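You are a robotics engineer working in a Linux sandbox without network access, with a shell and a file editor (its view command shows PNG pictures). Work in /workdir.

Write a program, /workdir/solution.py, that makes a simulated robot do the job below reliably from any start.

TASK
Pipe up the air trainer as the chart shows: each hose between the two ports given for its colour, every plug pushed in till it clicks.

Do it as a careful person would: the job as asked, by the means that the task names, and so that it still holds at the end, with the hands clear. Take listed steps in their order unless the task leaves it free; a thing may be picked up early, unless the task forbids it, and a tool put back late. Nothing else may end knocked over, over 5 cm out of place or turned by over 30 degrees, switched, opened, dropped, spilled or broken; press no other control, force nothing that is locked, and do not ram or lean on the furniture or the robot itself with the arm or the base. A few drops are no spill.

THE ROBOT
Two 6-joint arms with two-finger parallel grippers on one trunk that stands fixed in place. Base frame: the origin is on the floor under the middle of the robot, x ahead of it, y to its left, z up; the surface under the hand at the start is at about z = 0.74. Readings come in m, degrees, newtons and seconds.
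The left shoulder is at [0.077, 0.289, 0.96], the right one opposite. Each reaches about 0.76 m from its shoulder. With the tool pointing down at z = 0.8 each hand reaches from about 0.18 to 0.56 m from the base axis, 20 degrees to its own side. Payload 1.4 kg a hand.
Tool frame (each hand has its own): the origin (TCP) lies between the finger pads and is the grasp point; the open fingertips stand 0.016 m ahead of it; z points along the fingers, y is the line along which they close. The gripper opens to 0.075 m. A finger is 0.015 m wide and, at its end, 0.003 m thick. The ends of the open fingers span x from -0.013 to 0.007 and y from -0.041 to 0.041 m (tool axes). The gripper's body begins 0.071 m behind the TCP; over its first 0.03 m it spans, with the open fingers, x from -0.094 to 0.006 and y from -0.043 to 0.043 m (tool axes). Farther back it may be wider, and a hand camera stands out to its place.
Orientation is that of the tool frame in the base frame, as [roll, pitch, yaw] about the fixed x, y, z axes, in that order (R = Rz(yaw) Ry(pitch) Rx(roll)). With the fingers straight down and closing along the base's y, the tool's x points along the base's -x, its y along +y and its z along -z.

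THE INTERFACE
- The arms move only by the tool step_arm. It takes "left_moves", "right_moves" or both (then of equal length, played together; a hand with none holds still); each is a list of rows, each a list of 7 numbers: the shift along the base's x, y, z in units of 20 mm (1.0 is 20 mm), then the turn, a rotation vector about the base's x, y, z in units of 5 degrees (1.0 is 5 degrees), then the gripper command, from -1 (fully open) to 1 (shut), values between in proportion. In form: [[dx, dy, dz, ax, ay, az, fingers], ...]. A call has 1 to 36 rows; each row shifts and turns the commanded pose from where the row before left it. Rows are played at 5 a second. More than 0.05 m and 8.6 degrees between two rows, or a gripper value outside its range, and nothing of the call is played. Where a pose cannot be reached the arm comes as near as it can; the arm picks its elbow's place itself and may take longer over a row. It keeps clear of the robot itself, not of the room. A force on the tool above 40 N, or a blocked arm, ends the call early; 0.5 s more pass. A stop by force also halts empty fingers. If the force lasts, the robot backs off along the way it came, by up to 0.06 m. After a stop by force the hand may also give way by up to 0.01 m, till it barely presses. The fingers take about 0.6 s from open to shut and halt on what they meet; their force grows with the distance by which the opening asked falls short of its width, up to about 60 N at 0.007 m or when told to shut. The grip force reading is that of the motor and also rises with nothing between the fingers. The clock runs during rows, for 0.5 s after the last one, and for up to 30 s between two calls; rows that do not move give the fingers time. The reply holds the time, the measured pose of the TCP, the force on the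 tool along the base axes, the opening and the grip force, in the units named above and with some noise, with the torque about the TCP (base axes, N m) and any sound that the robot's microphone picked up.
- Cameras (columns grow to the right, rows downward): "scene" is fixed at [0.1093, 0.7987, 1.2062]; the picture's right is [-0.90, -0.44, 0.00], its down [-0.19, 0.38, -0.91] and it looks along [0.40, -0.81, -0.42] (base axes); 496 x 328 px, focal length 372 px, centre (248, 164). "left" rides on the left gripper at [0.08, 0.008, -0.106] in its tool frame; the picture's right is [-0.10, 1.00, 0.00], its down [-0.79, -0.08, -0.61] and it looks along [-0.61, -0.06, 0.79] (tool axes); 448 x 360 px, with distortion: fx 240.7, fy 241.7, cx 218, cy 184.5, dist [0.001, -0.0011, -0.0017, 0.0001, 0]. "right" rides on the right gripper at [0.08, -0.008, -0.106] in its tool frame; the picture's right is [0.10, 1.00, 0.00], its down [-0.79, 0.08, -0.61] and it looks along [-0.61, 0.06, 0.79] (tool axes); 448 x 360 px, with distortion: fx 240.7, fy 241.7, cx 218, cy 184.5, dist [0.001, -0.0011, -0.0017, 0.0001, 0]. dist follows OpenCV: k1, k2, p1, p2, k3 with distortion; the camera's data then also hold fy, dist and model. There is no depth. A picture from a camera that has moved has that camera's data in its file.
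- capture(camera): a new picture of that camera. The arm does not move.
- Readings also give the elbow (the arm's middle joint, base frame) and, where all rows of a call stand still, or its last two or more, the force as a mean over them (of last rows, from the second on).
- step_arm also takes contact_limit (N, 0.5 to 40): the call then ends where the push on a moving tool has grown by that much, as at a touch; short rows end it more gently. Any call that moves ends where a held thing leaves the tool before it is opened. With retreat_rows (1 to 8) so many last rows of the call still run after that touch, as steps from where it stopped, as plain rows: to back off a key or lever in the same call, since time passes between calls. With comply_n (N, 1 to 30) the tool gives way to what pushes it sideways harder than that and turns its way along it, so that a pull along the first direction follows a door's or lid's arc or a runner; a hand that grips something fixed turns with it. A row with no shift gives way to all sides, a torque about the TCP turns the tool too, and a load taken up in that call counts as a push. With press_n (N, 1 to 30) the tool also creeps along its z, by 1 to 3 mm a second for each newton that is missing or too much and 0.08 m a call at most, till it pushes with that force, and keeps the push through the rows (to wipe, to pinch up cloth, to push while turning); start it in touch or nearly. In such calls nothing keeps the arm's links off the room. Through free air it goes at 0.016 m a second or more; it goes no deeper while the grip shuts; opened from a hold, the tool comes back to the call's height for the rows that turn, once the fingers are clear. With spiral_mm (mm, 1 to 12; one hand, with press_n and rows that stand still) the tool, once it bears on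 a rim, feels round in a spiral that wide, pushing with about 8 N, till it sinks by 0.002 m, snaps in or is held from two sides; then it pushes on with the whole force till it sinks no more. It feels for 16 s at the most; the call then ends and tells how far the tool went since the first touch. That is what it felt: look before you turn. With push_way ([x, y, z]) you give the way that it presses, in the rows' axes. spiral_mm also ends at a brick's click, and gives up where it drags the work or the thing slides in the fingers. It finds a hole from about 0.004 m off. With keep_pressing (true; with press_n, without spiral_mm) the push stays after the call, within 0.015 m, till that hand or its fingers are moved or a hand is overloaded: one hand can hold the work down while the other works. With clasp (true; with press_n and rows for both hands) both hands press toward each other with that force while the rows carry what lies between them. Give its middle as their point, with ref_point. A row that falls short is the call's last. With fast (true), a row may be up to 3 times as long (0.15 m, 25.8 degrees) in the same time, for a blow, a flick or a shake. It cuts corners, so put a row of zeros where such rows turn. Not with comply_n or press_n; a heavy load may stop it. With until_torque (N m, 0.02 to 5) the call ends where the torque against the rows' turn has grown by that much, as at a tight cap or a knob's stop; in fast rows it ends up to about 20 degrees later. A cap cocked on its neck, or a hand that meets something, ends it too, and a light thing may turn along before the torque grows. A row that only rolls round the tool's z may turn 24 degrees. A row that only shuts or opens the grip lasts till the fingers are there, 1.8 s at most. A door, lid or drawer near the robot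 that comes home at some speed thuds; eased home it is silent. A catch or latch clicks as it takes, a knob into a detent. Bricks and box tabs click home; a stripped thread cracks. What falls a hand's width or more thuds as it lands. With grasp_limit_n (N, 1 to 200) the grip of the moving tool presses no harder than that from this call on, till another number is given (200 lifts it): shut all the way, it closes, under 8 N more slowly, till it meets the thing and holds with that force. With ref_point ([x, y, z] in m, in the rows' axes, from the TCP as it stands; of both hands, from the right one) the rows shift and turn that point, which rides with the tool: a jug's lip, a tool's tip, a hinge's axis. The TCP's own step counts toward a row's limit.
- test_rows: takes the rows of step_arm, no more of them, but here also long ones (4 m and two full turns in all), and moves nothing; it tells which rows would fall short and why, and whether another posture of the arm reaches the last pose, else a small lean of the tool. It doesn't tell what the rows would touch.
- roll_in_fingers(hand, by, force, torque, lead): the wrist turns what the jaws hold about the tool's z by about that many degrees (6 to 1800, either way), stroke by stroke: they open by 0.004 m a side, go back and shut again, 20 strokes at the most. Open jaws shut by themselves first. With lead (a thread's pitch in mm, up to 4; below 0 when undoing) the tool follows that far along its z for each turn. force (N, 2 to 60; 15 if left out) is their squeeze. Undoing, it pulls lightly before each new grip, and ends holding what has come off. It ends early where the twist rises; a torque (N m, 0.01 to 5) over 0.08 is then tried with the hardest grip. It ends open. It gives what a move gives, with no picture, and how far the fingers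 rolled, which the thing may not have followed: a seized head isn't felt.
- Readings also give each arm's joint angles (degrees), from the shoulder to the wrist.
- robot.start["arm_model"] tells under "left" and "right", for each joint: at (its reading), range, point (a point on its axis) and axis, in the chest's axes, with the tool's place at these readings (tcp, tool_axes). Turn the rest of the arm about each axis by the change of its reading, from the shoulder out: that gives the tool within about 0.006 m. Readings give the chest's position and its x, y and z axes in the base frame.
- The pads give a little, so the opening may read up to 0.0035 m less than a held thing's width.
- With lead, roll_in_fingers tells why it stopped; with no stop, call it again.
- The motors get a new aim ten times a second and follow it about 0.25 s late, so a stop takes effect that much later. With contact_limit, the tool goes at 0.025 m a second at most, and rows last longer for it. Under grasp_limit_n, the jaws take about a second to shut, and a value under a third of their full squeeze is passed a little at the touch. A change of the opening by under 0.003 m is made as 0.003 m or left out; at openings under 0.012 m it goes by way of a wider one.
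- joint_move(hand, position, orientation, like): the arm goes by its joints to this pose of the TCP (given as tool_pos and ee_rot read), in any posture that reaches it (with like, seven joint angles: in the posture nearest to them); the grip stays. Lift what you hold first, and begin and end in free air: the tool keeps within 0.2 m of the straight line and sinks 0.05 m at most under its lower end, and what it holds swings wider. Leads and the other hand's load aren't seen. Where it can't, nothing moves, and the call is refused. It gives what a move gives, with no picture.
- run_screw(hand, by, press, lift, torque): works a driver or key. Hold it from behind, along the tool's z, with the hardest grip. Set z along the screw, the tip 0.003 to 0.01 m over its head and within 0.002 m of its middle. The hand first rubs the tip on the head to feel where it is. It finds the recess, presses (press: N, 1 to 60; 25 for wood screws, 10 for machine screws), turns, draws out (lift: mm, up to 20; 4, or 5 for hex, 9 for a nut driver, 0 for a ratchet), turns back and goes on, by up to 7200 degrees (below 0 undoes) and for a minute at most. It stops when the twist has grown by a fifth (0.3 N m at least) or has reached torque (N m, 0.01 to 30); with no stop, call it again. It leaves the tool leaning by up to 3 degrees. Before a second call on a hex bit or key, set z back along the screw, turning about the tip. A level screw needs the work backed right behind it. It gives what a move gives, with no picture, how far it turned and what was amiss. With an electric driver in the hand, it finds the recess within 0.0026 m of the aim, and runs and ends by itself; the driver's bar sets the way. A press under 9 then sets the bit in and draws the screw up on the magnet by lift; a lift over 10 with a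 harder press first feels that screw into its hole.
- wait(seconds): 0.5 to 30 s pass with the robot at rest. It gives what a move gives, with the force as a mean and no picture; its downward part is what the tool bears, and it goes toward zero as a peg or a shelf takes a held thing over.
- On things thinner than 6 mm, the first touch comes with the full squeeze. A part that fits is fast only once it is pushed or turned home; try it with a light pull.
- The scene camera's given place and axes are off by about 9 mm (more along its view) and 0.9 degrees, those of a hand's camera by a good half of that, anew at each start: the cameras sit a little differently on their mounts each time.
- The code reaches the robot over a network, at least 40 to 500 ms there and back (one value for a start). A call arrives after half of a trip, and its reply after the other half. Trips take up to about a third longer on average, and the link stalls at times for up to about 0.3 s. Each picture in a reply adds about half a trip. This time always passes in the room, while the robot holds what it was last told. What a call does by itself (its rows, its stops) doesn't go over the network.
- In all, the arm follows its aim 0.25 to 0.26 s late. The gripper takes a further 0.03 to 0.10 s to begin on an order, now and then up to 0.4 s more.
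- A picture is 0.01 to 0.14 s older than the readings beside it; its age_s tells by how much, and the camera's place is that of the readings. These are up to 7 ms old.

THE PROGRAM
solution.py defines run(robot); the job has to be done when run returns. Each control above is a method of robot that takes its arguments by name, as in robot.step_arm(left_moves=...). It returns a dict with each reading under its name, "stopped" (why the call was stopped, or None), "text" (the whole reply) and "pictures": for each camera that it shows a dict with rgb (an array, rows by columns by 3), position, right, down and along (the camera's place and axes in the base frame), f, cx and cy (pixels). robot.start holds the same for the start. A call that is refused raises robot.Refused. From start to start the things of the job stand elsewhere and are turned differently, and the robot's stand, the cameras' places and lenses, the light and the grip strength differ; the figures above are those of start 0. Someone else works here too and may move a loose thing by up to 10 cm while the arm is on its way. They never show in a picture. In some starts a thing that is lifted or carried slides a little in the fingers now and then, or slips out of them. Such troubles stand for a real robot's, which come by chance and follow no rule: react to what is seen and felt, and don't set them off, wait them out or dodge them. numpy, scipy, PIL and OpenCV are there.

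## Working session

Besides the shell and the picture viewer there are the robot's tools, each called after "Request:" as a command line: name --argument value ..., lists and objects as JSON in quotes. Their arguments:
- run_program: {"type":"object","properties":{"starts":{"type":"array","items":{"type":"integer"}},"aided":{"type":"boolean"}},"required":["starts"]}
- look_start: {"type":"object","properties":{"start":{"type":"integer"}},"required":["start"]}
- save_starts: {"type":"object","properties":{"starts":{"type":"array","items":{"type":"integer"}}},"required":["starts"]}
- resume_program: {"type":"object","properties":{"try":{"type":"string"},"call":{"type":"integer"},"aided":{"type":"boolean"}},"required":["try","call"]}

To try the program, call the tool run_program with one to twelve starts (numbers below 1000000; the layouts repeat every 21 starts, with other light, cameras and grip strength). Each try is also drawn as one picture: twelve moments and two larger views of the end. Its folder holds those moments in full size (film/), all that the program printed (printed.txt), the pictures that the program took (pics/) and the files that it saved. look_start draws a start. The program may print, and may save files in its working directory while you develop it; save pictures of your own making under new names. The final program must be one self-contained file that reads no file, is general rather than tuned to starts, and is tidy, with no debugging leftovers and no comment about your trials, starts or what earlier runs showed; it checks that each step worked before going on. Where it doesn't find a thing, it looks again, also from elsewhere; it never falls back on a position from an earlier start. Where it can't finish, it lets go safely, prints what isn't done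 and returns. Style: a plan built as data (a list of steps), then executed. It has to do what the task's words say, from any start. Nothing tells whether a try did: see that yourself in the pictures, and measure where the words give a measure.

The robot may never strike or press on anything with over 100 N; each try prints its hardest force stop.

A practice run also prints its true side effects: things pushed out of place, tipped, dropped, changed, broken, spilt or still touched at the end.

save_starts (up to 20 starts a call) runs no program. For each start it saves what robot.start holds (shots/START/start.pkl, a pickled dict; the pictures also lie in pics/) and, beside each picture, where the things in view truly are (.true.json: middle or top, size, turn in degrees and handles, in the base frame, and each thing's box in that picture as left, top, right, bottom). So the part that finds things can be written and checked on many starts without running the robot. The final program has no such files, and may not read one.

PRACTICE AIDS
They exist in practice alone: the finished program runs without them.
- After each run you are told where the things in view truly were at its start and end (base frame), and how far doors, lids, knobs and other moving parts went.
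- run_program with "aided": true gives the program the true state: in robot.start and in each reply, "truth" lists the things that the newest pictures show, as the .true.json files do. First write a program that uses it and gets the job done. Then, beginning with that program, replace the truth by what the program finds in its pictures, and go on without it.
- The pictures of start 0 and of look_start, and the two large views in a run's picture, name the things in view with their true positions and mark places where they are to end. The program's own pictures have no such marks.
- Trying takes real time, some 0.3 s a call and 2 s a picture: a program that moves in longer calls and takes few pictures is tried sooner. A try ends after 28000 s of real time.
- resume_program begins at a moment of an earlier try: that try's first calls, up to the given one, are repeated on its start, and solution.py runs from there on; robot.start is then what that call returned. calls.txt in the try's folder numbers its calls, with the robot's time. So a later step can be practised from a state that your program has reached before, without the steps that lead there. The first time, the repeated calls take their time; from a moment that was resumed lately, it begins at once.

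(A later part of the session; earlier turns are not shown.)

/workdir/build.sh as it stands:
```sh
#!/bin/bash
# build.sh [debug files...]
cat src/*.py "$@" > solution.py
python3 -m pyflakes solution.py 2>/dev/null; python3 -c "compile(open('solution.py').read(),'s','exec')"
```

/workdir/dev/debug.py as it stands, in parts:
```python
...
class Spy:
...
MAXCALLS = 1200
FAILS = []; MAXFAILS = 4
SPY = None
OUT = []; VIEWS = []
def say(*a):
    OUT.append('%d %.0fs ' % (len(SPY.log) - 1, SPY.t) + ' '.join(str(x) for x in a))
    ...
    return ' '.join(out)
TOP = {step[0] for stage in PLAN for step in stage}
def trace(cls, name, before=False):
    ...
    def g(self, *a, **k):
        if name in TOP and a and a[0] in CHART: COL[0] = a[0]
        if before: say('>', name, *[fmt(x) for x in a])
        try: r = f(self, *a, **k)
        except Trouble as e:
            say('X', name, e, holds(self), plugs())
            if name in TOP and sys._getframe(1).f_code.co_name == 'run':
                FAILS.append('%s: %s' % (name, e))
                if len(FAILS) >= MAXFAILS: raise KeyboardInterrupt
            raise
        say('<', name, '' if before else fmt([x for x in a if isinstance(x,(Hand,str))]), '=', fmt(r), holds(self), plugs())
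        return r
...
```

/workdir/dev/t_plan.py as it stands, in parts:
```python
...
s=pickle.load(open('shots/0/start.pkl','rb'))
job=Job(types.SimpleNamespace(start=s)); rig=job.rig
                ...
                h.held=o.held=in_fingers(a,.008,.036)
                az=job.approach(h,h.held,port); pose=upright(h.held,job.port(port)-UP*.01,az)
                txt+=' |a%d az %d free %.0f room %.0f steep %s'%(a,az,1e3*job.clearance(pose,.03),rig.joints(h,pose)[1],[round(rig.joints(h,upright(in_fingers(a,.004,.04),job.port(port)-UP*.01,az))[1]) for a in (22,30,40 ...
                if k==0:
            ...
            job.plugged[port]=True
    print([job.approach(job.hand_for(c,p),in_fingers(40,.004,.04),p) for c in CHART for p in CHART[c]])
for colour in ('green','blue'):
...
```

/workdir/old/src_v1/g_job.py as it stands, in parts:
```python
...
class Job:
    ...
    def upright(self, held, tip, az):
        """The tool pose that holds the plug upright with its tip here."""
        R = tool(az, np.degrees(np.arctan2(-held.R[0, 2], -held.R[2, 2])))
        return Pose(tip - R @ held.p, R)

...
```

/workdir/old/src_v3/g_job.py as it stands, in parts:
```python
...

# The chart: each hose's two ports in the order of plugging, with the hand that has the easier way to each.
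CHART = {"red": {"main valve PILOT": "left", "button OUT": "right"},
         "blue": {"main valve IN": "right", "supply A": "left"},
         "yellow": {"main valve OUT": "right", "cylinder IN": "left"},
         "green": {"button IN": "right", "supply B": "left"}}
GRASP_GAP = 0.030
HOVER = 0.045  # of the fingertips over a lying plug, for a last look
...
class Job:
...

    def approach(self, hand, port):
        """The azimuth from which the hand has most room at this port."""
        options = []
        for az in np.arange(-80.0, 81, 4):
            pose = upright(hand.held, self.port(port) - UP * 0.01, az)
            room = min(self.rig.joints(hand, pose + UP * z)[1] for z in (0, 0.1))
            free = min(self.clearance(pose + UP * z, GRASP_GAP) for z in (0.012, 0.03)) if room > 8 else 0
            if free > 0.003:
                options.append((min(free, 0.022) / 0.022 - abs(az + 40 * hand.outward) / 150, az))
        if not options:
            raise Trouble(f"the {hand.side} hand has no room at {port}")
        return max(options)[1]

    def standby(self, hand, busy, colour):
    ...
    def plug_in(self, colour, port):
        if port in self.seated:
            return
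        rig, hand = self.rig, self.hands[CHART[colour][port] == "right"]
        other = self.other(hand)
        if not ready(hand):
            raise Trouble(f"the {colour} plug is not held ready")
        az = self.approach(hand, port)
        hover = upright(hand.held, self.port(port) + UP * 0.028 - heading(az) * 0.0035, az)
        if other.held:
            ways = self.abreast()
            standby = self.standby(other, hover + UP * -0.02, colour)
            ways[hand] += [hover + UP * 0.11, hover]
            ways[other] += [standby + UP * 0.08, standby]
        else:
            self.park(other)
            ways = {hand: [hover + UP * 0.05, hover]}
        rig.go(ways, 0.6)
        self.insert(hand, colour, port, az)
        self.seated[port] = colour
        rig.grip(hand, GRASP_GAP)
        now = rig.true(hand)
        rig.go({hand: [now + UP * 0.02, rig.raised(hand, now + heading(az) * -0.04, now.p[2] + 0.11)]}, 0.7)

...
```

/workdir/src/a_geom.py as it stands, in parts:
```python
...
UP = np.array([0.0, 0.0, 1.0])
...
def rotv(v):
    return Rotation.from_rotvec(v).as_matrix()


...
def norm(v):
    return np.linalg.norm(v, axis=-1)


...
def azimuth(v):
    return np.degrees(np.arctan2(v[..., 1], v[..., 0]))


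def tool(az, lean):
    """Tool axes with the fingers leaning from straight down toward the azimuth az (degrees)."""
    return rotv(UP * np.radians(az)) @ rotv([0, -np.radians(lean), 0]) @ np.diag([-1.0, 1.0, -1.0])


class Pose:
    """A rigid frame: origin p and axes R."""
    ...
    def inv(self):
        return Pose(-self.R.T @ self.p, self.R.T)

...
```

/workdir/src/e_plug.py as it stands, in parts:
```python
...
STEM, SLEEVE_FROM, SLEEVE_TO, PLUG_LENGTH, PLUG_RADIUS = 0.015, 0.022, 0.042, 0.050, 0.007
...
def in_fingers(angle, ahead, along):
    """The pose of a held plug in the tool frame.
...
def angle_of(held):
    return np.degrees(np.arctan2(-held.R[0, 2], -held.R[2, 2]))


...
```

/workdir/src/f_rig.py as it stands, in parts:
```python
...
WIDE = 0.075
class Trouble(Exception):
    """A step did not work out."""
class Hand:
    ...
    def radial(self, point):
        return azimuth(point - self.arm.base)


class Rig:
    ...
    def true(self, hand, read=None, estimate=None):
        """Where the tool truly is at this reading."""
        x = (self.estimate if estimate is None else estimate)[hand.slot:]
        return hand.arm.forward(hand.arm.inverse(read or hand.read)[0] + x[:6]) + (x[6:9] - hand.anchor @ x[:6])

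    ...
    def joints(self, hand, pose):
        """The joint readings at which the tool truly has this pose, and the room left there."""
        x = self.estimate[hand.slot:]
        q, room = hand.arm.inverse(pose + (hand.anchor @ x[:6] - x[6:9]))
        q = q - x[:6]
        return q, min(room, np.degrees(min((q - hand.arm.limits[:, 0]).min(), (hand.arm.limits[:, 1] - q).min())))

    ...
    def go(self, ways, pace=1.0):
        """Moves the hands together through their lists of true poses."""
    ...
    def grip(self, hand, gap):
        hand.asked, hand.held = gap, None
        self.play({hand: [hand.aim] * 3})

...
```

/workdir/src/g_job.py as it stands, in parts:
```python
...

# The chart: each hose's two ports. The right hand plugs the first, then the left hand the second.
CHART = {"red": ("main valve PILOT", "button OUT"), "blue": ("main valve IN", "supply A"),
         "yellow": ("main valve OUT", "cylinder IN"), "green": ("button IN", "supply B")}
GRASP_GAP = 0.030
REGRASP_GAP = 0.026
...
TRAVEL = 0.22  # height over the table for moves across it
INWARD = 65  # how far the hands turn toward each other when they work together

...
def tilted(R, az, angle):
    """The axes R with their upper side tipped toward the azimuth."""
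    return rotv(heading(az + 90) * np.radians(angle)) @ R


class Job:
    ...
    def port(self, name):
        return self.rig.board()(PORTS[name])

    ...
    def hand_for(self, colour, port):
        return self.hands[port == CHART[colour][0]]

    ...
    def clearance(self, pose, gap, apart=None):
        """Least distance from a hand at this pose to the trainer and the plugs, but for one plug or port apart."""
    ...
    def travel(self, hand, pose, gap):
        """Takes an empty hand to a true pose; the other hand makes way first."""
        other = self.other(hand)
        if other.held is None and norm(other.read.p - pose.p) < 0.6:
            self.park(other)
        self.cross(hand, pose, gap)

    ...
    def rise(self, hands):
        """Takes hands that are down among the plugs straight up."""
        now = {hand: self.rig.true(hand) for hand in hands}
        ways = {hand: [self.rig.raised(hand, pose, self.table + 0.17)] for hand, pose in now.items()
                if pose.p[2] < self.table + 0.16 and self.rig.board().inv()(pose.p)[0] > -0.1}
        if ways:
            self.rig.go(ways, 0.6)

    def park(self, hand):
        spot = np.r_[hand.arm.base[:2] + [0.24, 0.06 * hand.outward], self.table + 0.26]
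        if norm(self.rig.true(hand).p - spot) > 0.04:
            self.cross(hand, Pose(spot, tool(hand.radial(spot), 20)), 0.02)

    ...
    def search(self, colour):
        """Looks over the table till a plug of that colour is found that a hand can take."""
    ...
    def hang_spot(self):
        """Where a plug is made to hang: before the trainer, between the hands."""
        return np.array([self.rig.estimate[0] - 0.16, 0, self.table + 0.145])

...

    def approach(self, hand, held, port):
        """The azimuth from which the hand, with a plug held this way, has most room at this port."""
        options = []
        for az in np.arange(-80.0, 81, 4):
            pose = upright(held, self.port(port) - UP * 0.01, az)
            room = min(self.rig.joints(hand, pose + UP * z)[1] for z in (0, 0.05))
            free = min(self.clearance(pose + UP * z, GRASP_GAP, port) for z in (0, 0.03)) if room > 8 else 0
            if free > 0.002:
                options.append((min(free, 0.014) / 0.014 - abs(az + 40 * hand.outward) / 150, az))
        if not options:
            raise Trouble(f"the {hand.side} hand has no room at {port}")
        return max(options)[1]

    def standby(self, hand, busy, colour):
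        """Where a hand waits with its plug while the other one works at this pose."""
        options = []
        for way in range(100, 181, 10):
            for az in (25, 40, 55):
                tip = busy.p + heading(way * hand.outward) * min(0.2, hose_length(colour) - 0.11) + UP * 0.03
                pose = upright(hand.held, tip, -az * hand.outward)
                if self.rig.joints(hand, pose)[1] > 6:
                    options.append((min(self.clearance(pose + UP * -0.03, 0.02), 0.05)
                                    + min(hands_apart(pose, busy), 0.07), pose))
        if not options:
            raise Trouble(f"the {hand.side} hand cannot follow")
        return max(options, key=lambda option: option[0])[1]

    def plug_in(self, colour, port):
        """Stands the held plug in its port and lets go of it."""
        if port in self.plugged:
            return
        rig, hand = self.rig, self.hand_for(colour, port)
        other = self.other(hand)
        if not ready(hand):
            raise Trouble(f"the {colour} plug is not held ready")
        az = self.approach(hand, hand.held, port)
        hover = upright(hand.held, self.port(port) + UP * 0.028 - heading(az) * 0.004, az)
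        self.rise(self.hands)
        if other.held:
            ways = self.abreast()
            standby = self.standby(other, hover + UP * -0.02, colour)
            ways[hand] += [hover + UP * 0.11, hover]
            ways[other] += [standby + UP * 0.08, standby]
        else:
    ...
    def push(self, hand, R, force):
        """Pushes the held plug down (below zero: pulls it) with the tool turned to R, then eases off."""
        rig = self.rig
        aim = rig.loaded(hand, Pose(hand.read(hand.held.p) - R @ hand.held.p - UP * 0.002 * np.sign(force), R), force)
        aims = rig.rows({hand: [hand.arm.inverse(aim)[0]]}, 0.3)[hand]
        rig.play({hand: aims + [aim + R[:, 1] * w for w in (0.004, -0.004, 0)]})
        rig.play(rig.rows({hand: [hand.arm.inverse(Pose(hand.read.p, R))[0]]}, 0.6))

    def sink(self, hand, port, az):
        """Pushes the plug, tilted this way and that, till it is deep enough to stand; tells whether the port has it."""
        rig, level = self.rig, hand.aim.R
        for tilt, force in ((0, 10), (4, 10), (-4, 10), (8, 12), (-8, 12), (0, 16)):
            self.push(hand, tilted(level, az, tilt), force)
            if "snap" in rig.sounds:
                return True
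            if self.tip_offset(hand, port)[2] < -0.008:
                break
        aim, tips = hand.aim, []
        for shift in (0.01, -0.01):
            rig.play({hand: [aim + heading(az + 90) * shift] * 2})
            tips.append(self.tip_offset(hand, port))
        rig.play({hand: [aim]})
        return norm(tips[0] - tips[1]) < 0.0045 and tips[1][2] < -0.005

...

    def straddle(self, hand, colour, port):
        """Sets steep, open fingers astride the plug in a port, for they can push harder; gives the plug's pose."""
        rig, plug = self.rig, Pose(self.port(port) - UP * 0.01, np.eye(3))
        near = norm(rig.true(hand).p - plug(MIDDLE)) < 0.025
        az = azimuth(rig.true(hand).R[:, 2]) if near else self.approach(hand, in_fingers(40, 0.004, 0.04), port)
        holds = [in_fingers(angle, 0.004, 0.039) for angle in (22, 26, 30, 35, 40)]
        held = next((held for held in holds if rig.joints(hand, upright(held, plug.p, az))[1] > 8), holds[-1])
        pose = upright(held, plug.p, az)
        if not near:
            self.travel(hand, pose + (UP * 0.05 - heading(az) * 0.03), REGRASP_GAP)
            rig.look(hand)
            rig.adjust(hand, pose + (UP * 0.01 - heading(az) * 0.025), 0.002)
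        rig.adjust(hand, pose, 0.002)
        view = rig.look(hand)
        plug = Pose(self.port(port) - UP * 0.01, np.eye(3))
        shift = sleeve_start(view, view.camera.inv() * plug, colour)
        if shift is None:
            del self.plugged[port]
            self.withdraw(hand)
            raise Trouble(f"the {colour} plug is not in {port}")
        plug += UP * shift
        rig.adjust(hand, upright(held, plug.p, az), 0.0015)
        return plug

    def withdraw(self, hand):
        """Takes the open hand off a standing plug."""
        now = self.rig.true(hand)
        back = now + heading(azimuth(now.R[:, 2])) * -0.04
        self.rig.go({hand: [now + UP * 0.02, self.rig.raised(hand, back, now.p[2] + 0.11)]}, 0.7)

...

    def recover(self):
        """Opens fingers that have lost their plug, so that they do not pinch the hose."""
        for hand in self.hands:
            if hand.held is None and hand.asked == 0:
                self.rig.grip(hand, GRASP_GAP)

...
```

```bash
cd /workdir && cat > dev/ed.py <<'E'
class Ed:
    def __init__(s,f): s.f=f; s.s=open(f).read()
    def rep(s,a,b,cnt=1):
        assert s.s.count(a)>=1,a
        assert cnt==0 or s.s.count(a)==1,('many',a)
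        s.s=s.s.replace(a,b)
    def between(s,a,b,new):
        i=s.s.index(a); j=s.s.index(b,i) if b else len(s.s)
        s.s=s.s[:i]+new+s.s[j:]
    def save(s): open(s.f,'w').write(s.s)
E
python3 - <<'E'
exec(open('dev/ed.py').read())
e=Ed('src/g_job.py')
e.between('# The chart:','GRASP_GAP','''# The chart: each hose's two ports in the order of plugging, with the hand that has the easier way to each.
CHART = {"red": {"main valve PILOT": "left", "button OUT": "right"},
         "blue": {"main valve IN": "right", "supply A": "left"},
         "yellow": {"main valve OUT": "right", "cylinder IN": "left"},
         "green": {"button IN": "right", "supply B": "left"}}
''')
e.rep('self.hands[port == CHART[colour][0]]','self.hands[CHART[colour][port] == "right"]')
e.between('    def approach(','    def standby','''    def approach(self, hand, port):
        """The azimuth from which the hand, with its plug, has most room at this port."""
        options = []
        for az in np.arange(-80.0, 81, 4):
            pose = upright(hand.held, self.port(port) - UP * 0.01, az)
            if min(self.rig.joints(hand, pose + UP * z)[1] for z in (0, 0.1)) > 8 and az * hand.outward < -15:
                free = min(self.clearance(pose + UP * z, GRASP_GAP) for z in (0, 0.03))
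                options.append((min(free, 0.014) / 0.014 - abs(az + 40 * hand.outward) / 150, az))
        if not options:
            raise Trouble(f"the {hand.side} hand cannot reach {port}")
        return max(options)[1]

''')
e.rep('self.approach(hand, hand.held, port)','self.approach(hand, port)')
e.rep('''            self.push(hand, tilted(level, az, tilt), force)
            if "snap"''','''            lowest = Pose(self.port(port) - UP * 0.01, tilted(rotv(UP * np.radians(az)), az, tilt)) * hand.held.inv()
            if tilt < 0 and self.clearance(lowest, GRASP_GAP) < 0:
                continue
            self.push(hand, tilted(level, az, tilt), force)
            if "snap"''')
e.between('    def straddle(','            self.travel(hand, pose + (UP','''    def steep_grasp(self, hand, port, wanted):
        """The steepest hold of a plug in this port that the hand reaches, and its azimuth, near the wanted one."""
        options = []
        for az in wanted + np.arange(-40, 41, 8):
            for angle in range(22, 47, 4):
                held = in_fingers(angle, 0.004, 0.039)
                pose = upright(held, self.port(port) - UP * 0.01, az)
                if self.rig.joints(hand, pose)[1] > 8 and self.clearance(pose, REGRASP_GAP, port) > 0.004:
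                    options.append((angle + abs(az - wanted) / 4, held, az))
                    break
        if not options:
            raise Trouble(f"the {hand.side} hand cannot reach {port}")
        return min(options, key=lambda option: option[0])[1:]

    def straddle(self, hand, colour, port):
        """Sets steep, open fingers astride the plug in a port, for they can push harder; gives the plug's pose."""
        rig, now = self.rig, self.rig.true(hand)
        near = norm(now.p - self.port(port)) < 0.05
        held, az = self.steep_grasp(hand, port, azimuth(now.R[:, 2]) if near else -40 * hand.outward)
        pose = upright(held, self.port(port) - UP * 0.01, az)
        if not near:
''')
e.save()
E
./build.sh dev/debug.py; python3 - <<'E'
exec(open('/workdir/dev/ed.py').read())
e=Ed('/workdir/dev/t_plan.py')
e.rep('job.approach(h,h.held,port)','job.approach(h,port)')
e.between("                txt+=' |a%d","                if k==0","                sh,saz=job.steep_grasp(h,port,az); txt+=' |a%d az %d free %.0f steep a%.0f az%.0f'%(a,az,1e3*job.clearance(pose,.03),angle_of(sh),saz)\n")
e.rep("[job.approach(job.hand_for(c,p),in_fingers(40,.004,.04),p) for c in CHART for p in CHART[c]]","[(lambda g:(round(angle_of(g[0])),int(g[1])))(job.steep_grasp(job.hand_for(c,p),p,-40*job.hand_for(c,p).outward)) for c in CHART for p in CHART[c]]")
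e.save()
E
python3 dev/t_plan.py
```

```text
y0 -0.05
   main valve PILOT  |a54 az -48 free 14 steep a34 az-48 apart 82 clear 70 |a62 az -52 free -0 steep a34 az-44 apart 98 clear 52 |a66 az -52 free -3 steep a34 az-44 apart 101 clear 58
   button OUT        |a54 az 40 free 14 steep a22 az40 |a62 az 40 free 16 steep a22 az40 |a66 az 40 free 17 steep a22 az40
   main valve IN     |a54 az 60 free 14 steep a22 az44 apart 139 clear 70 |a62 az 68 free 15 steep a26 az68 apart 161 clear 56 |a66 az 68 free 14 steep a26 az68 apart 169 clear 56
   supply A          |a54 az -40 free 14 steep a22 az-40 |a62 az -40 free 16 steep a22 az-40 |a66 az -40 free 17 steep a22 az-40
   main valve OUT    |a54 az 60 free 14 steep a22 az60 apart 84 clear 54 |a62 az 64 free 15 steep a22 az64 apart 89 clear 54 |a66 az 68 free 14 steep a22 az68 apart 92 clear 54
   cylinder IN       |a54 az -36 free 14 steep a30 az-36 |a62 az -36 free 16 steep a30 az-36 |a66 az -36 free 17 steep a30 az-36
   button IN         |a54 az 40 free 14 steep a22 az40 apart 72 clear 85 |a62 az 40 free 16 steep a22 az40 apart 73 clear 78 |a66 az 40 free 17 steep a22 az40 apart 75 clear 77
   supply B          |a54 az -40 free 14 steep a22 az-40 |a62 az -40 free 16 steep a22 az-40 |a66 az -40 free 17 steep a22 az-40
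[(38, -56), (22, 40), (22, 40), (22, -40), (22, 40), (30, -40), (22, 40), (22, -40)]
y0 0.1
   main valve PILOT  |a54 az -48 free 14 steep a22 az-48 apart 82 clear 70 |a62 az -52 free -0 steep a22 az-52 apart 98 clear 52 |a66 az -52 free -3 steep a22 az-52 apart 101 clear 58
   button OUT        |a54 az 40 free 14 steep a26 az40 |a62 az 40 free 16 steep a26 az40 |a66 az 40 free 17 steep a26 az40
   main valve IN     |a54 az 60 free 14 steep a38 az44 apart 139 clear 70 |a62 az 68 free 15 steep a38 az44 apart 161 clear 56 |a66 az 68 free 14 steep a38 az44 apart 169 clear 56
   supply A          |a54 az -40 free 14 steep a22 az-40 |a62 az -40 free 16 steep a22 az-40 |a66 az -40 free 17 steep a22 az-40
   main valve OUT    |a54 az 60 free 14 steep a34 az60 apart 84 clear 54 |a62 az 64 free 15 steep a34 az56 apart 89 clear 54 |a66 az 68 free 14 steep a34 az60 apart 92 clear 54
   cylinder IN       |a54 az -36 free 14 steep a22 az-36 |a62 az -36 free 16 steep a22 az-36 |a66 az -36 free 17 steep a22 az-36
   button IN         |a54 az 40 free 14 steep a42 az40 apart 72 clear 85 |a62 az 40 free 16 steep a42 az40 apart 73 clear 78 |a66 az 40 free 17 steep a42 az40 apart 75 clear 77
   supply B          |a54 az -40 free 14 steep a22 az-40 |a62 az -40 free 16 steep a22 az-40 |a66 az -40 free 17 steep a22 az-40
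[(22, -48), (26, 40), (42, 8), (22, -40), (34, 40), (22, -40), (42, 40), (22, -40)]
green left 22 [ 0.409 -0.026  1.128] [  39.   -5.  128.  -27.   64. -102.] 16 [-0.73  0.69  0.02] apart [19, 40] lift [   4.  -13.  134.  -26.   94. -100.] 18
green left 54 [ 0.416 -0.002  1.13 ] [  34.   -7.  129.  -26.   60. -103.] 15 [-0.97  0.21 -0.09] apart [35, 50] lift [   0.  -18.  137.  -24.   90. -100.] 18
green left 80 [0.412 0.019 1.13 ] [  31.  -11.  132.  -25.   57. -103.] 15 [-0.96 -0.24 -0.16] apart [46, 63] lift [  -1.  -23.  141.  -22.   89. -100.] 18
green left 110 [0.397 0.038 1.13 ] [  30.  -16.  136.  -23.   55. -104.] 14 [-0.7  -0.69 -0.19] apart [52, 76] lift [   1.  -30.  144.  -19.   91. -100.] 18
green right 22 [0.409 0.026 1.128] [  39.   -5.  128.  -27.   64. -102.] 16 [-0.73 -0.69  0.02] apart [19, 40] lift [   4.  -13.  134.  -26.   94. -100.] 18
green right 54 [0.416 0.002 1.13 ] [  34.   -7.  129.  -26.   60. -103.] 15 [-0.97 -0.21 -0.09] apart [35, 50] lift [   0.  -18.  138.  -25.   90. -100.] 18
green right 80 [ 0.412 -0.019  1.13 ] [  32.  -11.  132.  -25.   57. -103.] 15 [-0.96  0.24 -0.16] apart [46, 63] lift [  -1.  -23.  141.  -22.   89. -100.] 18
green right 110 [ 0.397 -0.038  1.13 ] [  30.  -16.  136.  -23.   55. -104.] 14 [-0.7   0.69 -0.19] apart [52, 76] lift [   1.  -30.  144.  -19.   91. -100.] 18
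blue left 22 [ 0.409 -0.026  1.247] [  39.   -8.  102.    1.   64. -102.] 16 [-0.73  0.69  0.02] apart [125, 150] lift [   4.  -15.  108.    2.   94. -100.] 18
blue left 54 [ 0.416 -0.002  1.249] [  34.   -9.  103.    2.   60. -103.] 15 [-0.97  0.21 -0.09] apart [134, 162] lift [   0.  -19.  111.    3.   90. -100.] 18
blue left 80 [0.412 0.019 1.25 ] [  31.  -12.  106.    3.   57. -103.] 15 [-0.96 -0.24 -0.16] apart [141, 168] lift [  -1.  -23.  113.    5.   89. -100.] 18
blue left 110 [0.397 0.038 1.25 ] [  30.  -17.  109.    4.   55. -104.] 14 [-0.7  -0.69 -0.19] apart [146, 176] lift [   1.  -28.  116.    7.   91. -100.] 18
blue right 22 [0.409 0.026 1.247] [  39.   -8.  102.    1.   64. -102.] 16 [-0.73 -0.69  0.02] apart [125, 150] lift [   4.  -15.  108.    2.   94. -100.] 18
blue right 54 [0.416 0.002 1.249] [  34.   -9.  103.    2.   60. -103.] 15 [-0.97 -0.21 -0.09] apart [134, 162] lift [   0.  -19.  111.    3.   90. -100.] 18
blue right 80 [ 0.412 -0.019  1.25 ] [  32.  -12.  106.    3.   57. -103.] 15 [-0.96  0.24 -0.16] apart [141, 168] lift [  -1.  -23.  113.    5.   89. -100.] 18
blue right 110 [ 0.397 -0.038  1.25 ] [  30.  -17.  109.    4.   55. -104.] 14 [-0.7   0.69 -0.19] apart [146, 176] lift [   1.  -28.  116.    7.   91. -100.] 18
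```

```bash
cd /workdir && python3 - <<'E'
exec(open('dev/ed.py').read())
e=Ed('src/g_job.py')
e.between('    def recover(self):',None,'''    def inspect(self):
        """After a pop, looks at every plug to see which one has come loose."""
        if "pop" not in self.rig.sounds:
            return
        for colour, ports in CHART.items():
            for port in (port for port in ports if self.plugged.get(port)):
                hand = self.hand_for(colour, port)
                plug = self.straddle(hand, colour, port)
                self.plugged[port] = plug.p[2] < self.port(port)[2] - STEM + 0.0015
                self.withdraw(hand)
        self.rig.sounds.discard("pop")

    # ------------------------------------------------------------ letting go

    def open_empty_hands(self):
        """Fingers that have lost their plug must not pinch the hose."""
        for hand in self.hands:
            if hand.held is None and hand.asked == 0:
                self.rig.grip(hand, GRASP_GAP)

    def put_down(self):
        """Lays what the hands still hold on the table before the trainer."""
        self.open_empty_hands()
        self.rise(self.hands)
        spots = {hand: np.r_[self.hang_spot()[0], self.rig.true(hand).p[1], self.table + 0.05]
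                 for hand in self.hands if hand.held}
        for hand, spot in spots.items():
            spot[1] = max(spot[1] * hand.outward, 0.07 if len(spots) > 1 else -0.1) * hand.outward
        if spots:
            self.rig.go({hand: [Pose(spot + UP * z, tool(hand.radial(spot), 20)) for z in (0.12, 0)]
                         for hand, spot in spots.items()}, 0.4)
        for hand in spots:
            self.rig.grip(hand, WIDE)
            self.park(hand)

    def clear_hands(self):
        for hand in self.hands:
            self.park(hand)

    def carry_out(self, stage):
        """Goes through the steps, beginning again after trouble; tells whether it got through."""
        for _ in range(TRIES):
            try:
                self.open_empty_hands()
                for name, *arguments in stage:
                    getattr(self, name)(*arguments)
                return True
            except (Trouble, self.rig.robot.Refused) as trouble:
                print(trouble)
        return False


# Stages of steps. A step that is done already passes at once, so the second round only mends what is amiss.
HOSES = [stage for colour, ports in CHART.items() for stage in (
    [("fetch", colour), ("hand_over", colour),
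     *((step, colour, port) for port in ports for step in ("plug_in", "press_home"))],
    [("put_down",)])]
PLAN = [[("calibrate", "left")], [("calibrate", "right")], *HOSES, [("inspect",)], *HOSES, [("clear_hands",)]]


def run(robot):
    job = Job(robot)
    if job.carry_out([("find_trainer",)]):
        for stage in PLAN:
            job.carry_out(stage)
    for colour, ports in CHART.items():
        for port in ports:
            if not job.plugged.get(port):
                print(f"not done: the {colour} hose is not clicked into {port}")
''')
e.rep('''        self.open_empty_hands()
        self.rise(self.hands)
''','''        self.rise([hand for hand in self.hands if hand.held])
''')
e.rep('INWARD = 65  #','TRIES = 5\nINWARD = 65  #')
e.save()
e=Ed('dev/debug.py')
e.rep("TOP = {step[0] for stage in PLAN for step in stage}","TOP = {step[0] for stage in PLAN for step in stage} | {'find_trainer'}")
e.rep("co_name == 'run':","co_name == 'carry_out':")
e.rep("MAXFAILS = 4","MAXFAILS = 6")
e.rep("        if before: say('>'","        n0 = len(SPY.log); mark = len(OUT)\n        if before: say('>'")
e.rep("        say('<', name, ''","        if before and len(SPY.log) == n0: del OUT[mark:]; return r\n        say('<', name, ''")
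e.save()
open('dev/faults.py','w').write('''

# ---- development only: the fingers let go on purpose, to try the recovery
FAULT = {}
def fault(job, kind, colour):
    if not FAULT:
        h = int(sum(abs(x) for x in SPY.start['left_joint angles']) * 10 + 0.5)
        FAULT.update(kind=KINDS[h % len(KINDS)], colour=list(CHART)[h // len(KINDS) % 4]); say('FAULT plan', FAULT)
    if (kind, colour) == (FAULT['kind'], FAULT['colour']):
        FAULT['kind'] = 'done'
        for hand in job.hands:
            if hand.held: say('FAULT', kind, hand.side); job.rig.grip(hand, 0.03); job.rig.grip(hand, 0)
KINDS = ['second', 'whole']
_press_home = Job.press_home
def press_home(self, colour, port):
    try: _press_home(self, colour, port)
    except Trouble as e: raise
    fault(self, 'second', colour)
Job.press_home = press_home
_take_hanging = Job.take_hanging
def take_hanging(self, hand, colour):
    fault(self, 'whole', colour); _take_hanging(self, hand, colour)
Job.take_hanging = take_hanging
''')
E
./build.sh dev/debug.py dev/faults.py; cat > dev/sum.py <<'E'
import sys,glob,re
for f in sorted(glob.glob('/workdir/runs/%s*/trace.txt'%sys.argv[1]),key=lambda f:int(re.findall(r'start(\d+)',f)[0])):
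    print('==',f.split('/')[-2]); row=''; pushes=0
    for l in open(f):
        w=l.split(); 
        if len(w)<4: print(l.rstrip()[:200]); continue
        if w[2]=='>' and w[3] in('pick_up','unplug'): row+='\n %s %s %s:'%(w[0],w[3],w[4])
        elif w[2]=='<' and w[3]=='side_grasp':
            g=re.search(r'\[(\w)\w+\] = \[P\(.*? el(\d+)\)',l).groups(); side=g[0].upper(); row+=' %s t%s'%(side,g[1])
        elif w[2]=='<' and w[3]=='take_hanging': row+=re.search(side+r'\(.*? (a\d+)',l).group(1)
        elif w[2]=='>' and w[3] in ('plug_in','press_home'): row+=' |%s %s'%(w[0],w[3][:2]); pushes=0
        elif w[2]=='<' and w[3]=='tip_offset': row+='.'; tip=re.search(r'= (\[.*?\])',l).group(1)
        elif w[2]=='<' and w[3]=='feel_in': row+=('T' if 'True' in l else 'F')+tip.replace(' ','')
        elif w[2]=='<' and w[3]=='push': row+='p'
        elif w[2]=='<' and w[3]=='sink': row+=('T' if 'True' in l else 'F')+tip.split(',')[-1].strip(' ]')
        elif w[2]=='!': row+='*' if 'snap' in l else ' !%s:%s '%(w[0],(re.search(r'at \d+ N',l) or re.search(r"heard: [a-z, ]+",l) or re.search(r'! .{60}',l) or re.search('!.*',l)).group(0))
        elif w[2]=='X': 
            if w[3] in 'fetch hand_over plug_in press_home find_trainer calibrate inspect put_down clear_hands'.split(): row+='\n   X %s '%w[0]+re.split(r' [LR]\(| <',l[l.index('X')+2:])[0].strip()+'\n   '
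        elif w[2] in('FAULT','REFUSED','limit','real','Traceback') : row+=' [%s]'%l.strip()[:150]
    print(row)
E
```

```text
(no output)
```

Request:
run_program --starts '[4,5,6,7]' --aided true

```text
start 4: the program ran to its end; ended at 1076 s after 700 calls; force stops 3, the hardest at 50 N; side effects: air green hose a is still touched; air green hose is still touched; picture: runs/020_start4/film.png
truly, at the start (base frame, m): blue hose middle [0.433, 0.413, 0.743]; blue hose plug middle [0.321, 0.448, 0.747], turned -94.0 degrees; blue hose plug middle [0.318, 0.392, 0.747], turned -94.0 degrees; green hose middle [0.407, 0.23, 0.743]; green hose plug middle [0.334, 0.217, 0.747], turned -82.0 degrees; green hose plug middle [0.342, 0.162, 0.747], turned -82.0 degrees; red hose middle [0.572, -0.264, 0.743]; red hose plug middle [0.478, -0.263, 0.747], turned -75.0 degrees; red hose plug middle [0.499, -0.315, 0.747], turned -73.0 degrees; yellow hose middle [0.462, -0.353, 0.743]; yellow hose plug middle [0.405, -0.282, 0.747], turned -124.0 degrees; yellow hose plug middle [0.373, -0.328, 0.747], turned -124.0 degrees; trainer push button middle [0.475, 0.04, 0.799], slid to -0.0 (shut 0.0, open 0.004)
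truly, at the end (base frame, m): blue hose middle [0.596, 0.068, 0.837]; blue hose plug middle [0.58, -0.035, 0.813], turned -75.0 degrees; blue hose plug middle [0.575, 0.17, 0.812], turned 4.0 degrees; green hose middle [0.367, 0.013, 1.012]; green hose plug middle [0.417, 0.015, 1.117], turned -83.0 degrees; green hose plug middle [0.355, 0.025, 0.869], turned 17.0 degrees; red hose middle [0.462, -0.024, 0.759]; red hose plug middle [0.542, 0.087, 0.765], turned -23.0 degrees; red hose plug middle [0.364, -0.008, 0.747], turned 179.0 degrees; yellow hose middle [0.519, -0.108, 0.867]; yellow hose plug middle [0.475, -0.085, 0.812], turned -30.0 degrees; yellow hose plug middle [0.58, -0.09, 0.812], turned 110.0 degrees; trainer push button middle [0.475, 0.04, 0.799], slid to -0.0 (shut 0.0, open 0.004)
truly, parts that move: trainer push button slides from 0 (shut) to 4 (open) mm: -0 at the start, -0 to -0 on the way, -0 at the end
an arm was stopped while it was lining up
the red plug is not in main valve PILOT
an arm was stopped while it was lining up
the fingers missed the red plug
the red plug is not in main valve PILOT
no blue plug is to be seen that a hand can take
the hanging blue plug is not to be seen
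an arm was stopped while it was lining up
an arm was stopped on its way
an arm was stopped on its way
700 1076s real 3337

start 5: the program ran to its end; ended at 1309 s after 755 calls; force stops 10, the hardest at 60 N; side effects: air red hose a is still touched; air blue hose is still touched; picture: runs/020_start5/film.png
truly, at the start (base frame, m): blue hose middle [0.636, 0.47, 0.743]; blue hose plug middle [0.52, 0.458, 0.747], turned -70.0 degrees; blue hose plug middle [0.539, 0.405, 0.747], turned -70.0 degrees; green hose middle [0.49, 0.253, 0.743]; green hose plug middle [0.415, 0.286, 0.747], turned -105.0 degrees; green hose plug middle [0.398, 0.24, 0.747], turned -106.0 degrees; red hose middle [0.608, -0.286, 0.743]; red hose plug middle [0.524, -0.251, 0.747], turned -95.0 degrees; red hose plug middle [0.519, -0.306, 0.747], turned -95.0 degrees; yellow hose middle [0.462, -0.312, 0.743]; yellow hose plug middle [0.394, -0.246, 0.747], turned -111.0 degrees; yellow hose plug middle [0.374, -0.298, 0.747], turned -111.0 degrees; trainer push button middle [0.475, 0.04, 0.799], slid to -0.0 (shut 0.0, open 0.004)
truly, at the end (base frame, m): blue hose middle [0.501, 0.047, 0.86]; blue hose plug middle [0.579, -0.035, 0.813], turned -162.0 degrees; blue hose plug middle [0.416, 0.084, 0.754], turned -19.0 degrees; green hose middle [0.506, 0.131, 0.888]; green hose plug middle [0.485, 0.17, 0.813], turned 52.0 degrees; green hose plug middle [0.475, 0.085, 0.812], turned -129.0 degrees; red hose middle [0.537, -0.008, 0.856]; red hose plug middle [0.517, 0.005, 0.908], turned -91.0 degrees; yellow hose middle [0.523, -0.12, 0.879]; yellow hose plug middle [0.475, -0.085, 0.812], turned -40.0 degrees; yellow hose plug middle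 [0.58, -0.09, 0.812], turned -161.0 degrees; trainer push button middle [0.475, 0.04, 0.799], slid to -0.0 (shut 0.0, open 0.004); piping chart middle [0.825, -0.01, 0.873], turned -79.0 degrees
truly, parts that move: trainer push button slides from 0 (shut) to 4 (open) mm: -0 at the start, -0 to -0 on the way, -0 at the end
a pose is out of reach
a pose is out of reach
a pose is out of reach
a pose is out of reach
a pose is out of reach
the fingers met something above the table
the blue plug is not held ready
a pose is out of reach
a pose is out of reach
a pose is out of reach
an arm was stopped on its way
an arm was stopped on its way
an arm was stopped on its way
755 1309s real 4851

start 6: the program ran to its end; ended at 1153 s after 661 calls; force stops 0; side effects: none; picture: runs/020_start6/film.png
truly, at the start (base frame, m): blue hose middle [0.62, 0.416, 0.743]; blue hose plug middle [0.521, 0.479, 0.747], turned -108.0 degrees; blue hose plug middle [0.503, 0.426, 0.747], turned -109.0 degrees; green hose middle [0.438, 0.251, 0.743]; green hose plug middle [0.358, 0.278, 0.747], turned -98.0 degrees; green hose plug middle [0.349, 0.223, 0.747], turned -99.0 degrees; red hose middle [0.626, -0.288, 0.743]; red hose plug middle [0.541, -0.254, 0.747], turned -94.0 degrees; red hose plug middle [0.537, -0.31, 0.747], turned -94.0 degrees; yellow hose middle [0.505, -0.388, 0.743]; yellow hose plug middle [0.429, -0.336, 0.747], turned -107.0 degrees; yellow hose plug middle [0.413, -0.389, 0.747], turned -107.0 degrees
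truly, at the end (base frame, m): blue hose middle [0.614, 0.073, 0.871]; blue hose plug middle [0.58, -0.035, 0.812], turned -114.0 degrees; blue hose plug middle [0.575, 0.17, 0.812], turned 33.0 degrees; green hose middle [0.502, 0.133, 0.888]; green hose plug middle [0.484, 0.17, 0.812], turned 51.0 degrees; green hose plug middle [0.475, 0.085, 0.813], turned -155.0 degrees; red hose middle [0.548, 0.004, 0.871]; red hose plug middle [0.58, 0.02, 0.812], turned 162.0 degrees; red hose plug middle [0.475, -0.005, 0.812], turned 5.0 degrees; yellow hose middle [0.539, -0.077, 0.891]; yellow hose plug middle [0.474, -0.085, 0.812], turned 11.0 degrees; yellow hose plug middle [0.58, -0.09, 0.812], turned 149.0 degrees; trainer push button middle [0.475, 0.04, 0.799], slid to -0.0 (shut 0.0, open 0.004)
truly, parts that move: trainer push button slides from 0 (shut) to 4 (open) mm: -0 at the start, -0 to -0 on the way, -0 at the end
the hanging red plug is not to be seen
the hanging blue plug has moved
661 1153s real 3836

start 7: the program ran to its end; ended at 909 s after 604 calls; force stops 0; side effects: air yellow hose b is still touched; air yellow hose is still touched; picture: runs/020_start7/film.png
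truly, at the start (base frame, m): blue hose middle [0.498, 0.568, 0.743]; blue hose plug middle [0.39, 0.524, 0.747], turned -54.0 degrees; blue hose plug middle [0.423, 0.479, 0.747], turned -54.0 degrees; green hose middle [0.416, 0.344, 0.743]; green hose plug middle [0.342, 0.368, 0.747], turned -106.0 degrees; green hose plug middle [0.327, 0.314, 0.747], turned -106.0 degrees; red hose middle [0.461, -0.157, 0.743]; red hose plug middle [0.377, -0.114, 0.747], turned -92.0 degrees; red hose plug middle [0.375, -0.17, 0.747], turned -92.0 degrees; yellow hose middle [0.525, -0.338, 0.743]; yellow hose plug middle [0.453, -0.28, 0.747], turned -112.0 degrees; yellow hose plug middle [0.433, -0.332, 0.747], turned -112.0 degrees; trainer push button middle [0.475, 0.14, 0.799], slid to -0.0 (shut 0.0, open 0.004)
truly, at the end (base frame, m): blue hose middle [0.612, 0.172, 0.857]; blue hose plug middle [0.58, 0.065, 0.812], turned -107.0 degrees; blue hose plug middle [0.574, 0.27, 0.812], turned 8.0 degrees; green hose middle [0.416, 0.344, 0.743]; green hose plug middle [0.342, 0.368, 0.747], turned -106.0 degrees; green hose plug middle [0.327, 0.314, 0.747], turned -106.0 degrees; red hose middle [0.523, 0.117, 0.844]; red hose plug middle [0.475, 0.095, 0.812], turned -150.0 degrees; red hose plug middle [0.58, 0.12, 0.813], turned -93.0 degrees; yellow hose middle [0.381, -0.017, 1.042]; yellow hose plug middle [0.372, -0.018, 0.896], turned 158.0 degrees; yellow hose plug middle [0.421, -0.015, 1.146], turned -100.0 degrees; trainer push button middle [0.475, 0.14, 0.799], slid to -0.0 (shut 0.0, open 0.004); piping chart middle [0.784, 0.036, 0.873], turned -100.0 degrees
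truly, parts that move: trainer push button slides from 0 (shut) to 4 (open) mm: -0 at the start, -0 to -0 on the way, -0 at the end
the hanging red plug is not to be seen
an arm was stopped while it was lining up
an arm was stopped while it was lining up
an arm was stopped while it was lining up
an arm was stopped while it was lining up
604 909s real 3108
```

```bash
cd /workdir && python3 dev/sum.py 020
```

```text
== 020_start4
700 1076s limit

 18 pick_up red: [26 52s FAULT plan {'kind': 'whole', 'colour': 'blue'}] L t7a66 R t12a66 |81 pl.....T[1.7,-1.7,-3.5]p.p.p. !109:at 46 N p...T-9.0 |116 pr !122:! play ['left hand out of reach, approached as far as the arm  
   X 122 press_home an arm was stopped while it was lining up
    |122 prpppppp
   X 151 press_home the red plug is not in main valve PILOT
    L t19a58 |178 pl..T[-3.0,3.7,-3.6]p.p.p.p.p...T-8.3 !212:! play ["left hand out of reach, approached as far as the arm   |212 pr !213:! play ['left hand out of reach, approached as far as the arm  
   X 213 press_home an arm was stopped while it was lining up
    |213 prpppp !230:at 46 N pp !234:! play ["left hand out of reach, approached as far as the arm  
   X 248 press_home the fingers missed the red plug
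    |248 pr
   X 253 press_home the red plug is not in main valve PILOT
   
 257 pick_up blue:
   X 274 fetch no blue plug is to be seen that a hand can take
   
 274 pick_up blue: [285 445s FAULT whole left] !286:heard: thud 
   X 295 hand_over the hanging blue plug is not to be seen
   
 296 pick_up blue: R t14a58 L t17a54 |367 pl.......F[-5.9,9.6,-9.7].p.p...F[-5.9,-12.1,-7.4].p.p...T[-0.5,-1.0,-4.1]p...T-10.0 |436 pr*p |448 pl...T[-0.4,0.8,-3.7]p.p.p.p. !475:at 50 N p...T-8.2 |483 pr*p
 494 pick_up yellow: L t6a66 R t19a65 |555 pl....T[-0.5,-2.5,-4.4]p...T-10.2 |581 prp*p |595 pl....T[1.5,-0.8,-3.6]p.p...T-9.7 |622 pr*p
 634 pick_up green: R t13a54 L t16 !697:! play ['left hand out of reach, approached as far as the arm  
   X 697 hand_over an arm was stopped while it was lining up
    !698:! play ['left hand out of reach, approached as far as the arm  
   X 698 hand_over an arm was stopped on its way
    !699:! play ['left hand out of reach, approached as far as the arm  
   X 699 hand_over an arm was stopped on its way
    !700:! play ['left hand out of reach, approached as far as the arm  
   X 700 hand_over an arm was stopped on its way
    [700 1076s real 3337]
== 020_start5
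755 1309s limit

 18 pick_up red: [26 58s FAULT plan {'kind': 'second', 'colour': 'blue'}] L t8a62 R t8a63 |69 pl....T[0.8,-0.2,-4.2]p.p.p.p...T-10.0 |99 prpp* !113:at 40 N p !114:at 40 N 
   X 114 press_home a pose is out of reach
    |114 pr
   X 114 press_home a pose is out of reach
    |114 pr
   X 114 press_home a pose is out of reach
    |114 pr
   X 114 press_home a pose is out of reach
    |114 pr
   X 114 press_home a pose is out of reach
   
 118 pick_up blue:
   X 127 fetch the fingers met something above the table
   
 127 pick_up blue: R t3a54 L t14a58 |208 pl.....T[0.3,0.2,-3.1]p...T-8.3 |234 prp*p [247 440s FAULT second left] |249 pl
   X 249 plug_in the blue plug is not held ready
   
 250 unplug blue:.p.p.p.p.p.p.p.p. !288:at 40 N p. !291:heard: pop p. L t21a53 R t29a54 |374 pl.....T[0.8,1.7,-2.9]p.p.p.p.p...T-8.2 |413 prpp !426:! play ["right hand out of reach, approached as far as the arm p !428:at 60 N p*p
   X 432 press_home a pose is out of reach
    |432 pr
   X 432 press_home a pose is out of reach
    |432 pr
   X 432 press_home a pose is out of reach
   
 436 pick_up yellow: L t12a58 R t18a66 |502 pl....T[0.5,-0.5,-3.4]p.p.p...T-10.7 |532 prp*p |546 pl...T[-0.4,0.4,-3.1]p...T-8.7 |568 prppppppp*p
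 596 pick_up green: R t16a54 L t7a62 |654 pl...T[-1.5,-1.5,-3.3]p...T-9.4 |675 prp*p |688 pl....T[-0.1,0.5,-3.0] !705:at 47 N p.p.*pT-7.6 |712 pr
 713 unplug red:.p.p.p.p.p.p.p. !748:heard: pop p. !752:at 40 N 
   X 752 hand_over an arm was stopped on its way
    !753:at 40 N 
   X 753 hand_over an arm was stopped on its way
    !754:at 40 N 
   X 754 hand_over an arm was stopped on its way
    !755:at 40 N 
   X 755 hand_over an arm was stopped on its way
    [755 1309s real 4851]
== 020_start6

 18 pick_up red: [27 58s FAULT plan {'kind': 'whole', 'colour': 'red'}] [27 58s FAULT whole right] !28:heard: thud, thud 
   X 37 hand_over the hanging red plug is not to be seen
   
 38 pick_up red: R t14a54 L t16a54 |123 pl....T[1.0,-0.7,-4.0]p...T-9.0 |145 prp*p |157 pl...T[1.2,0.6,-4.0]p.p...T-8.7 |180 prp*p
 193 pick_up blue: R t3a58 L t18
   X 266 hand_over the hanging blue plug has moved
    L t11a58 |283 pl....T[0.8,1.2,-5.0]p...T-9.2 |308 prp*p |322 pl...T[0.4,0.2,-3.4]p.p.p...T-9.5 |348 prp*p
 362 pick_up yellow: L t5a66 R t14a66 |426 pl....T[1.1,-0.1,-2.9]p...T-8.0 |451 prp*p |464 pl...T[-0.2,0.4,-2.9]p.p.p...T-10.4 |493 prp*p
 507 pick_up green: R t17a54 L t9a66 |570 pl.....T[0.4,0.2,-3.2]p.p.p...T-9.0 |602 prp*p |615 pl......T[1.3,-0.6,-3.3]p.p.p...T-9.0 |649 prp*p [661 1153s real 3836]
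== 020_start7
604 909s limit

 18 pick_up red: [26 52s FAULT plan {'kind': 'second', 'colour': 'green'}]
   X 34 hand_over the hanging red plug is not to be seen
    L t2a54 R t6a55 |82 pl..T[-2.9,3.4,-3.6]p.p.p...T-9.1 |109 prpppppppp*p |142 pl..T[-6.9,-3.9,-8.0]p...F-10.3.p.p...F[-7.5,-8.5,-7.6].p....T[4.3,2.8,-3.3]p...T-9.5 |207 prp*p
 219 pick_up blue: R t3a54 L t17a62 |289 pl........F[2.6,1.1,0.1].........F[3.1,1.2,0.3].......F[-5.4,11.0,-9.3].p.p......T[1.0,1.0,-3.8]p...T-8.5 |394 prp*p !405:! play ["right hand out of reach, approached as far as the arm  |406 pl..T[-2.8,2.7,-3.5]p.p.p...T-8.4 |430 prppppppp*p
 464 pick_up yellow: L t7a54 R t23 !545:! play ['right hand out of reach, approached as far as the arm 
   X 545 hand_over an arm was stopped while it was lining up
    R t22 !562:! play ['right hand out of reach, approached as far as the arm 
   X 562 hand_over an arm was stopped while it was lining up
    R t23 !576:! play ['right hand out of reach, approached as far as the arm 
   X 576 hand_over an arm was stopped while it was lining up
    R t23 !590:! play ['right hand out of reach, approached as far as the arm 
   X 590 hand_over an arm was stopped while it was lining up
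    R t23 !604:! play ['right hand out of reach, approached as far as the arm 
   X 604 hand_over an arm was stopped while it was lining up
    [604 909s real 3108]
```

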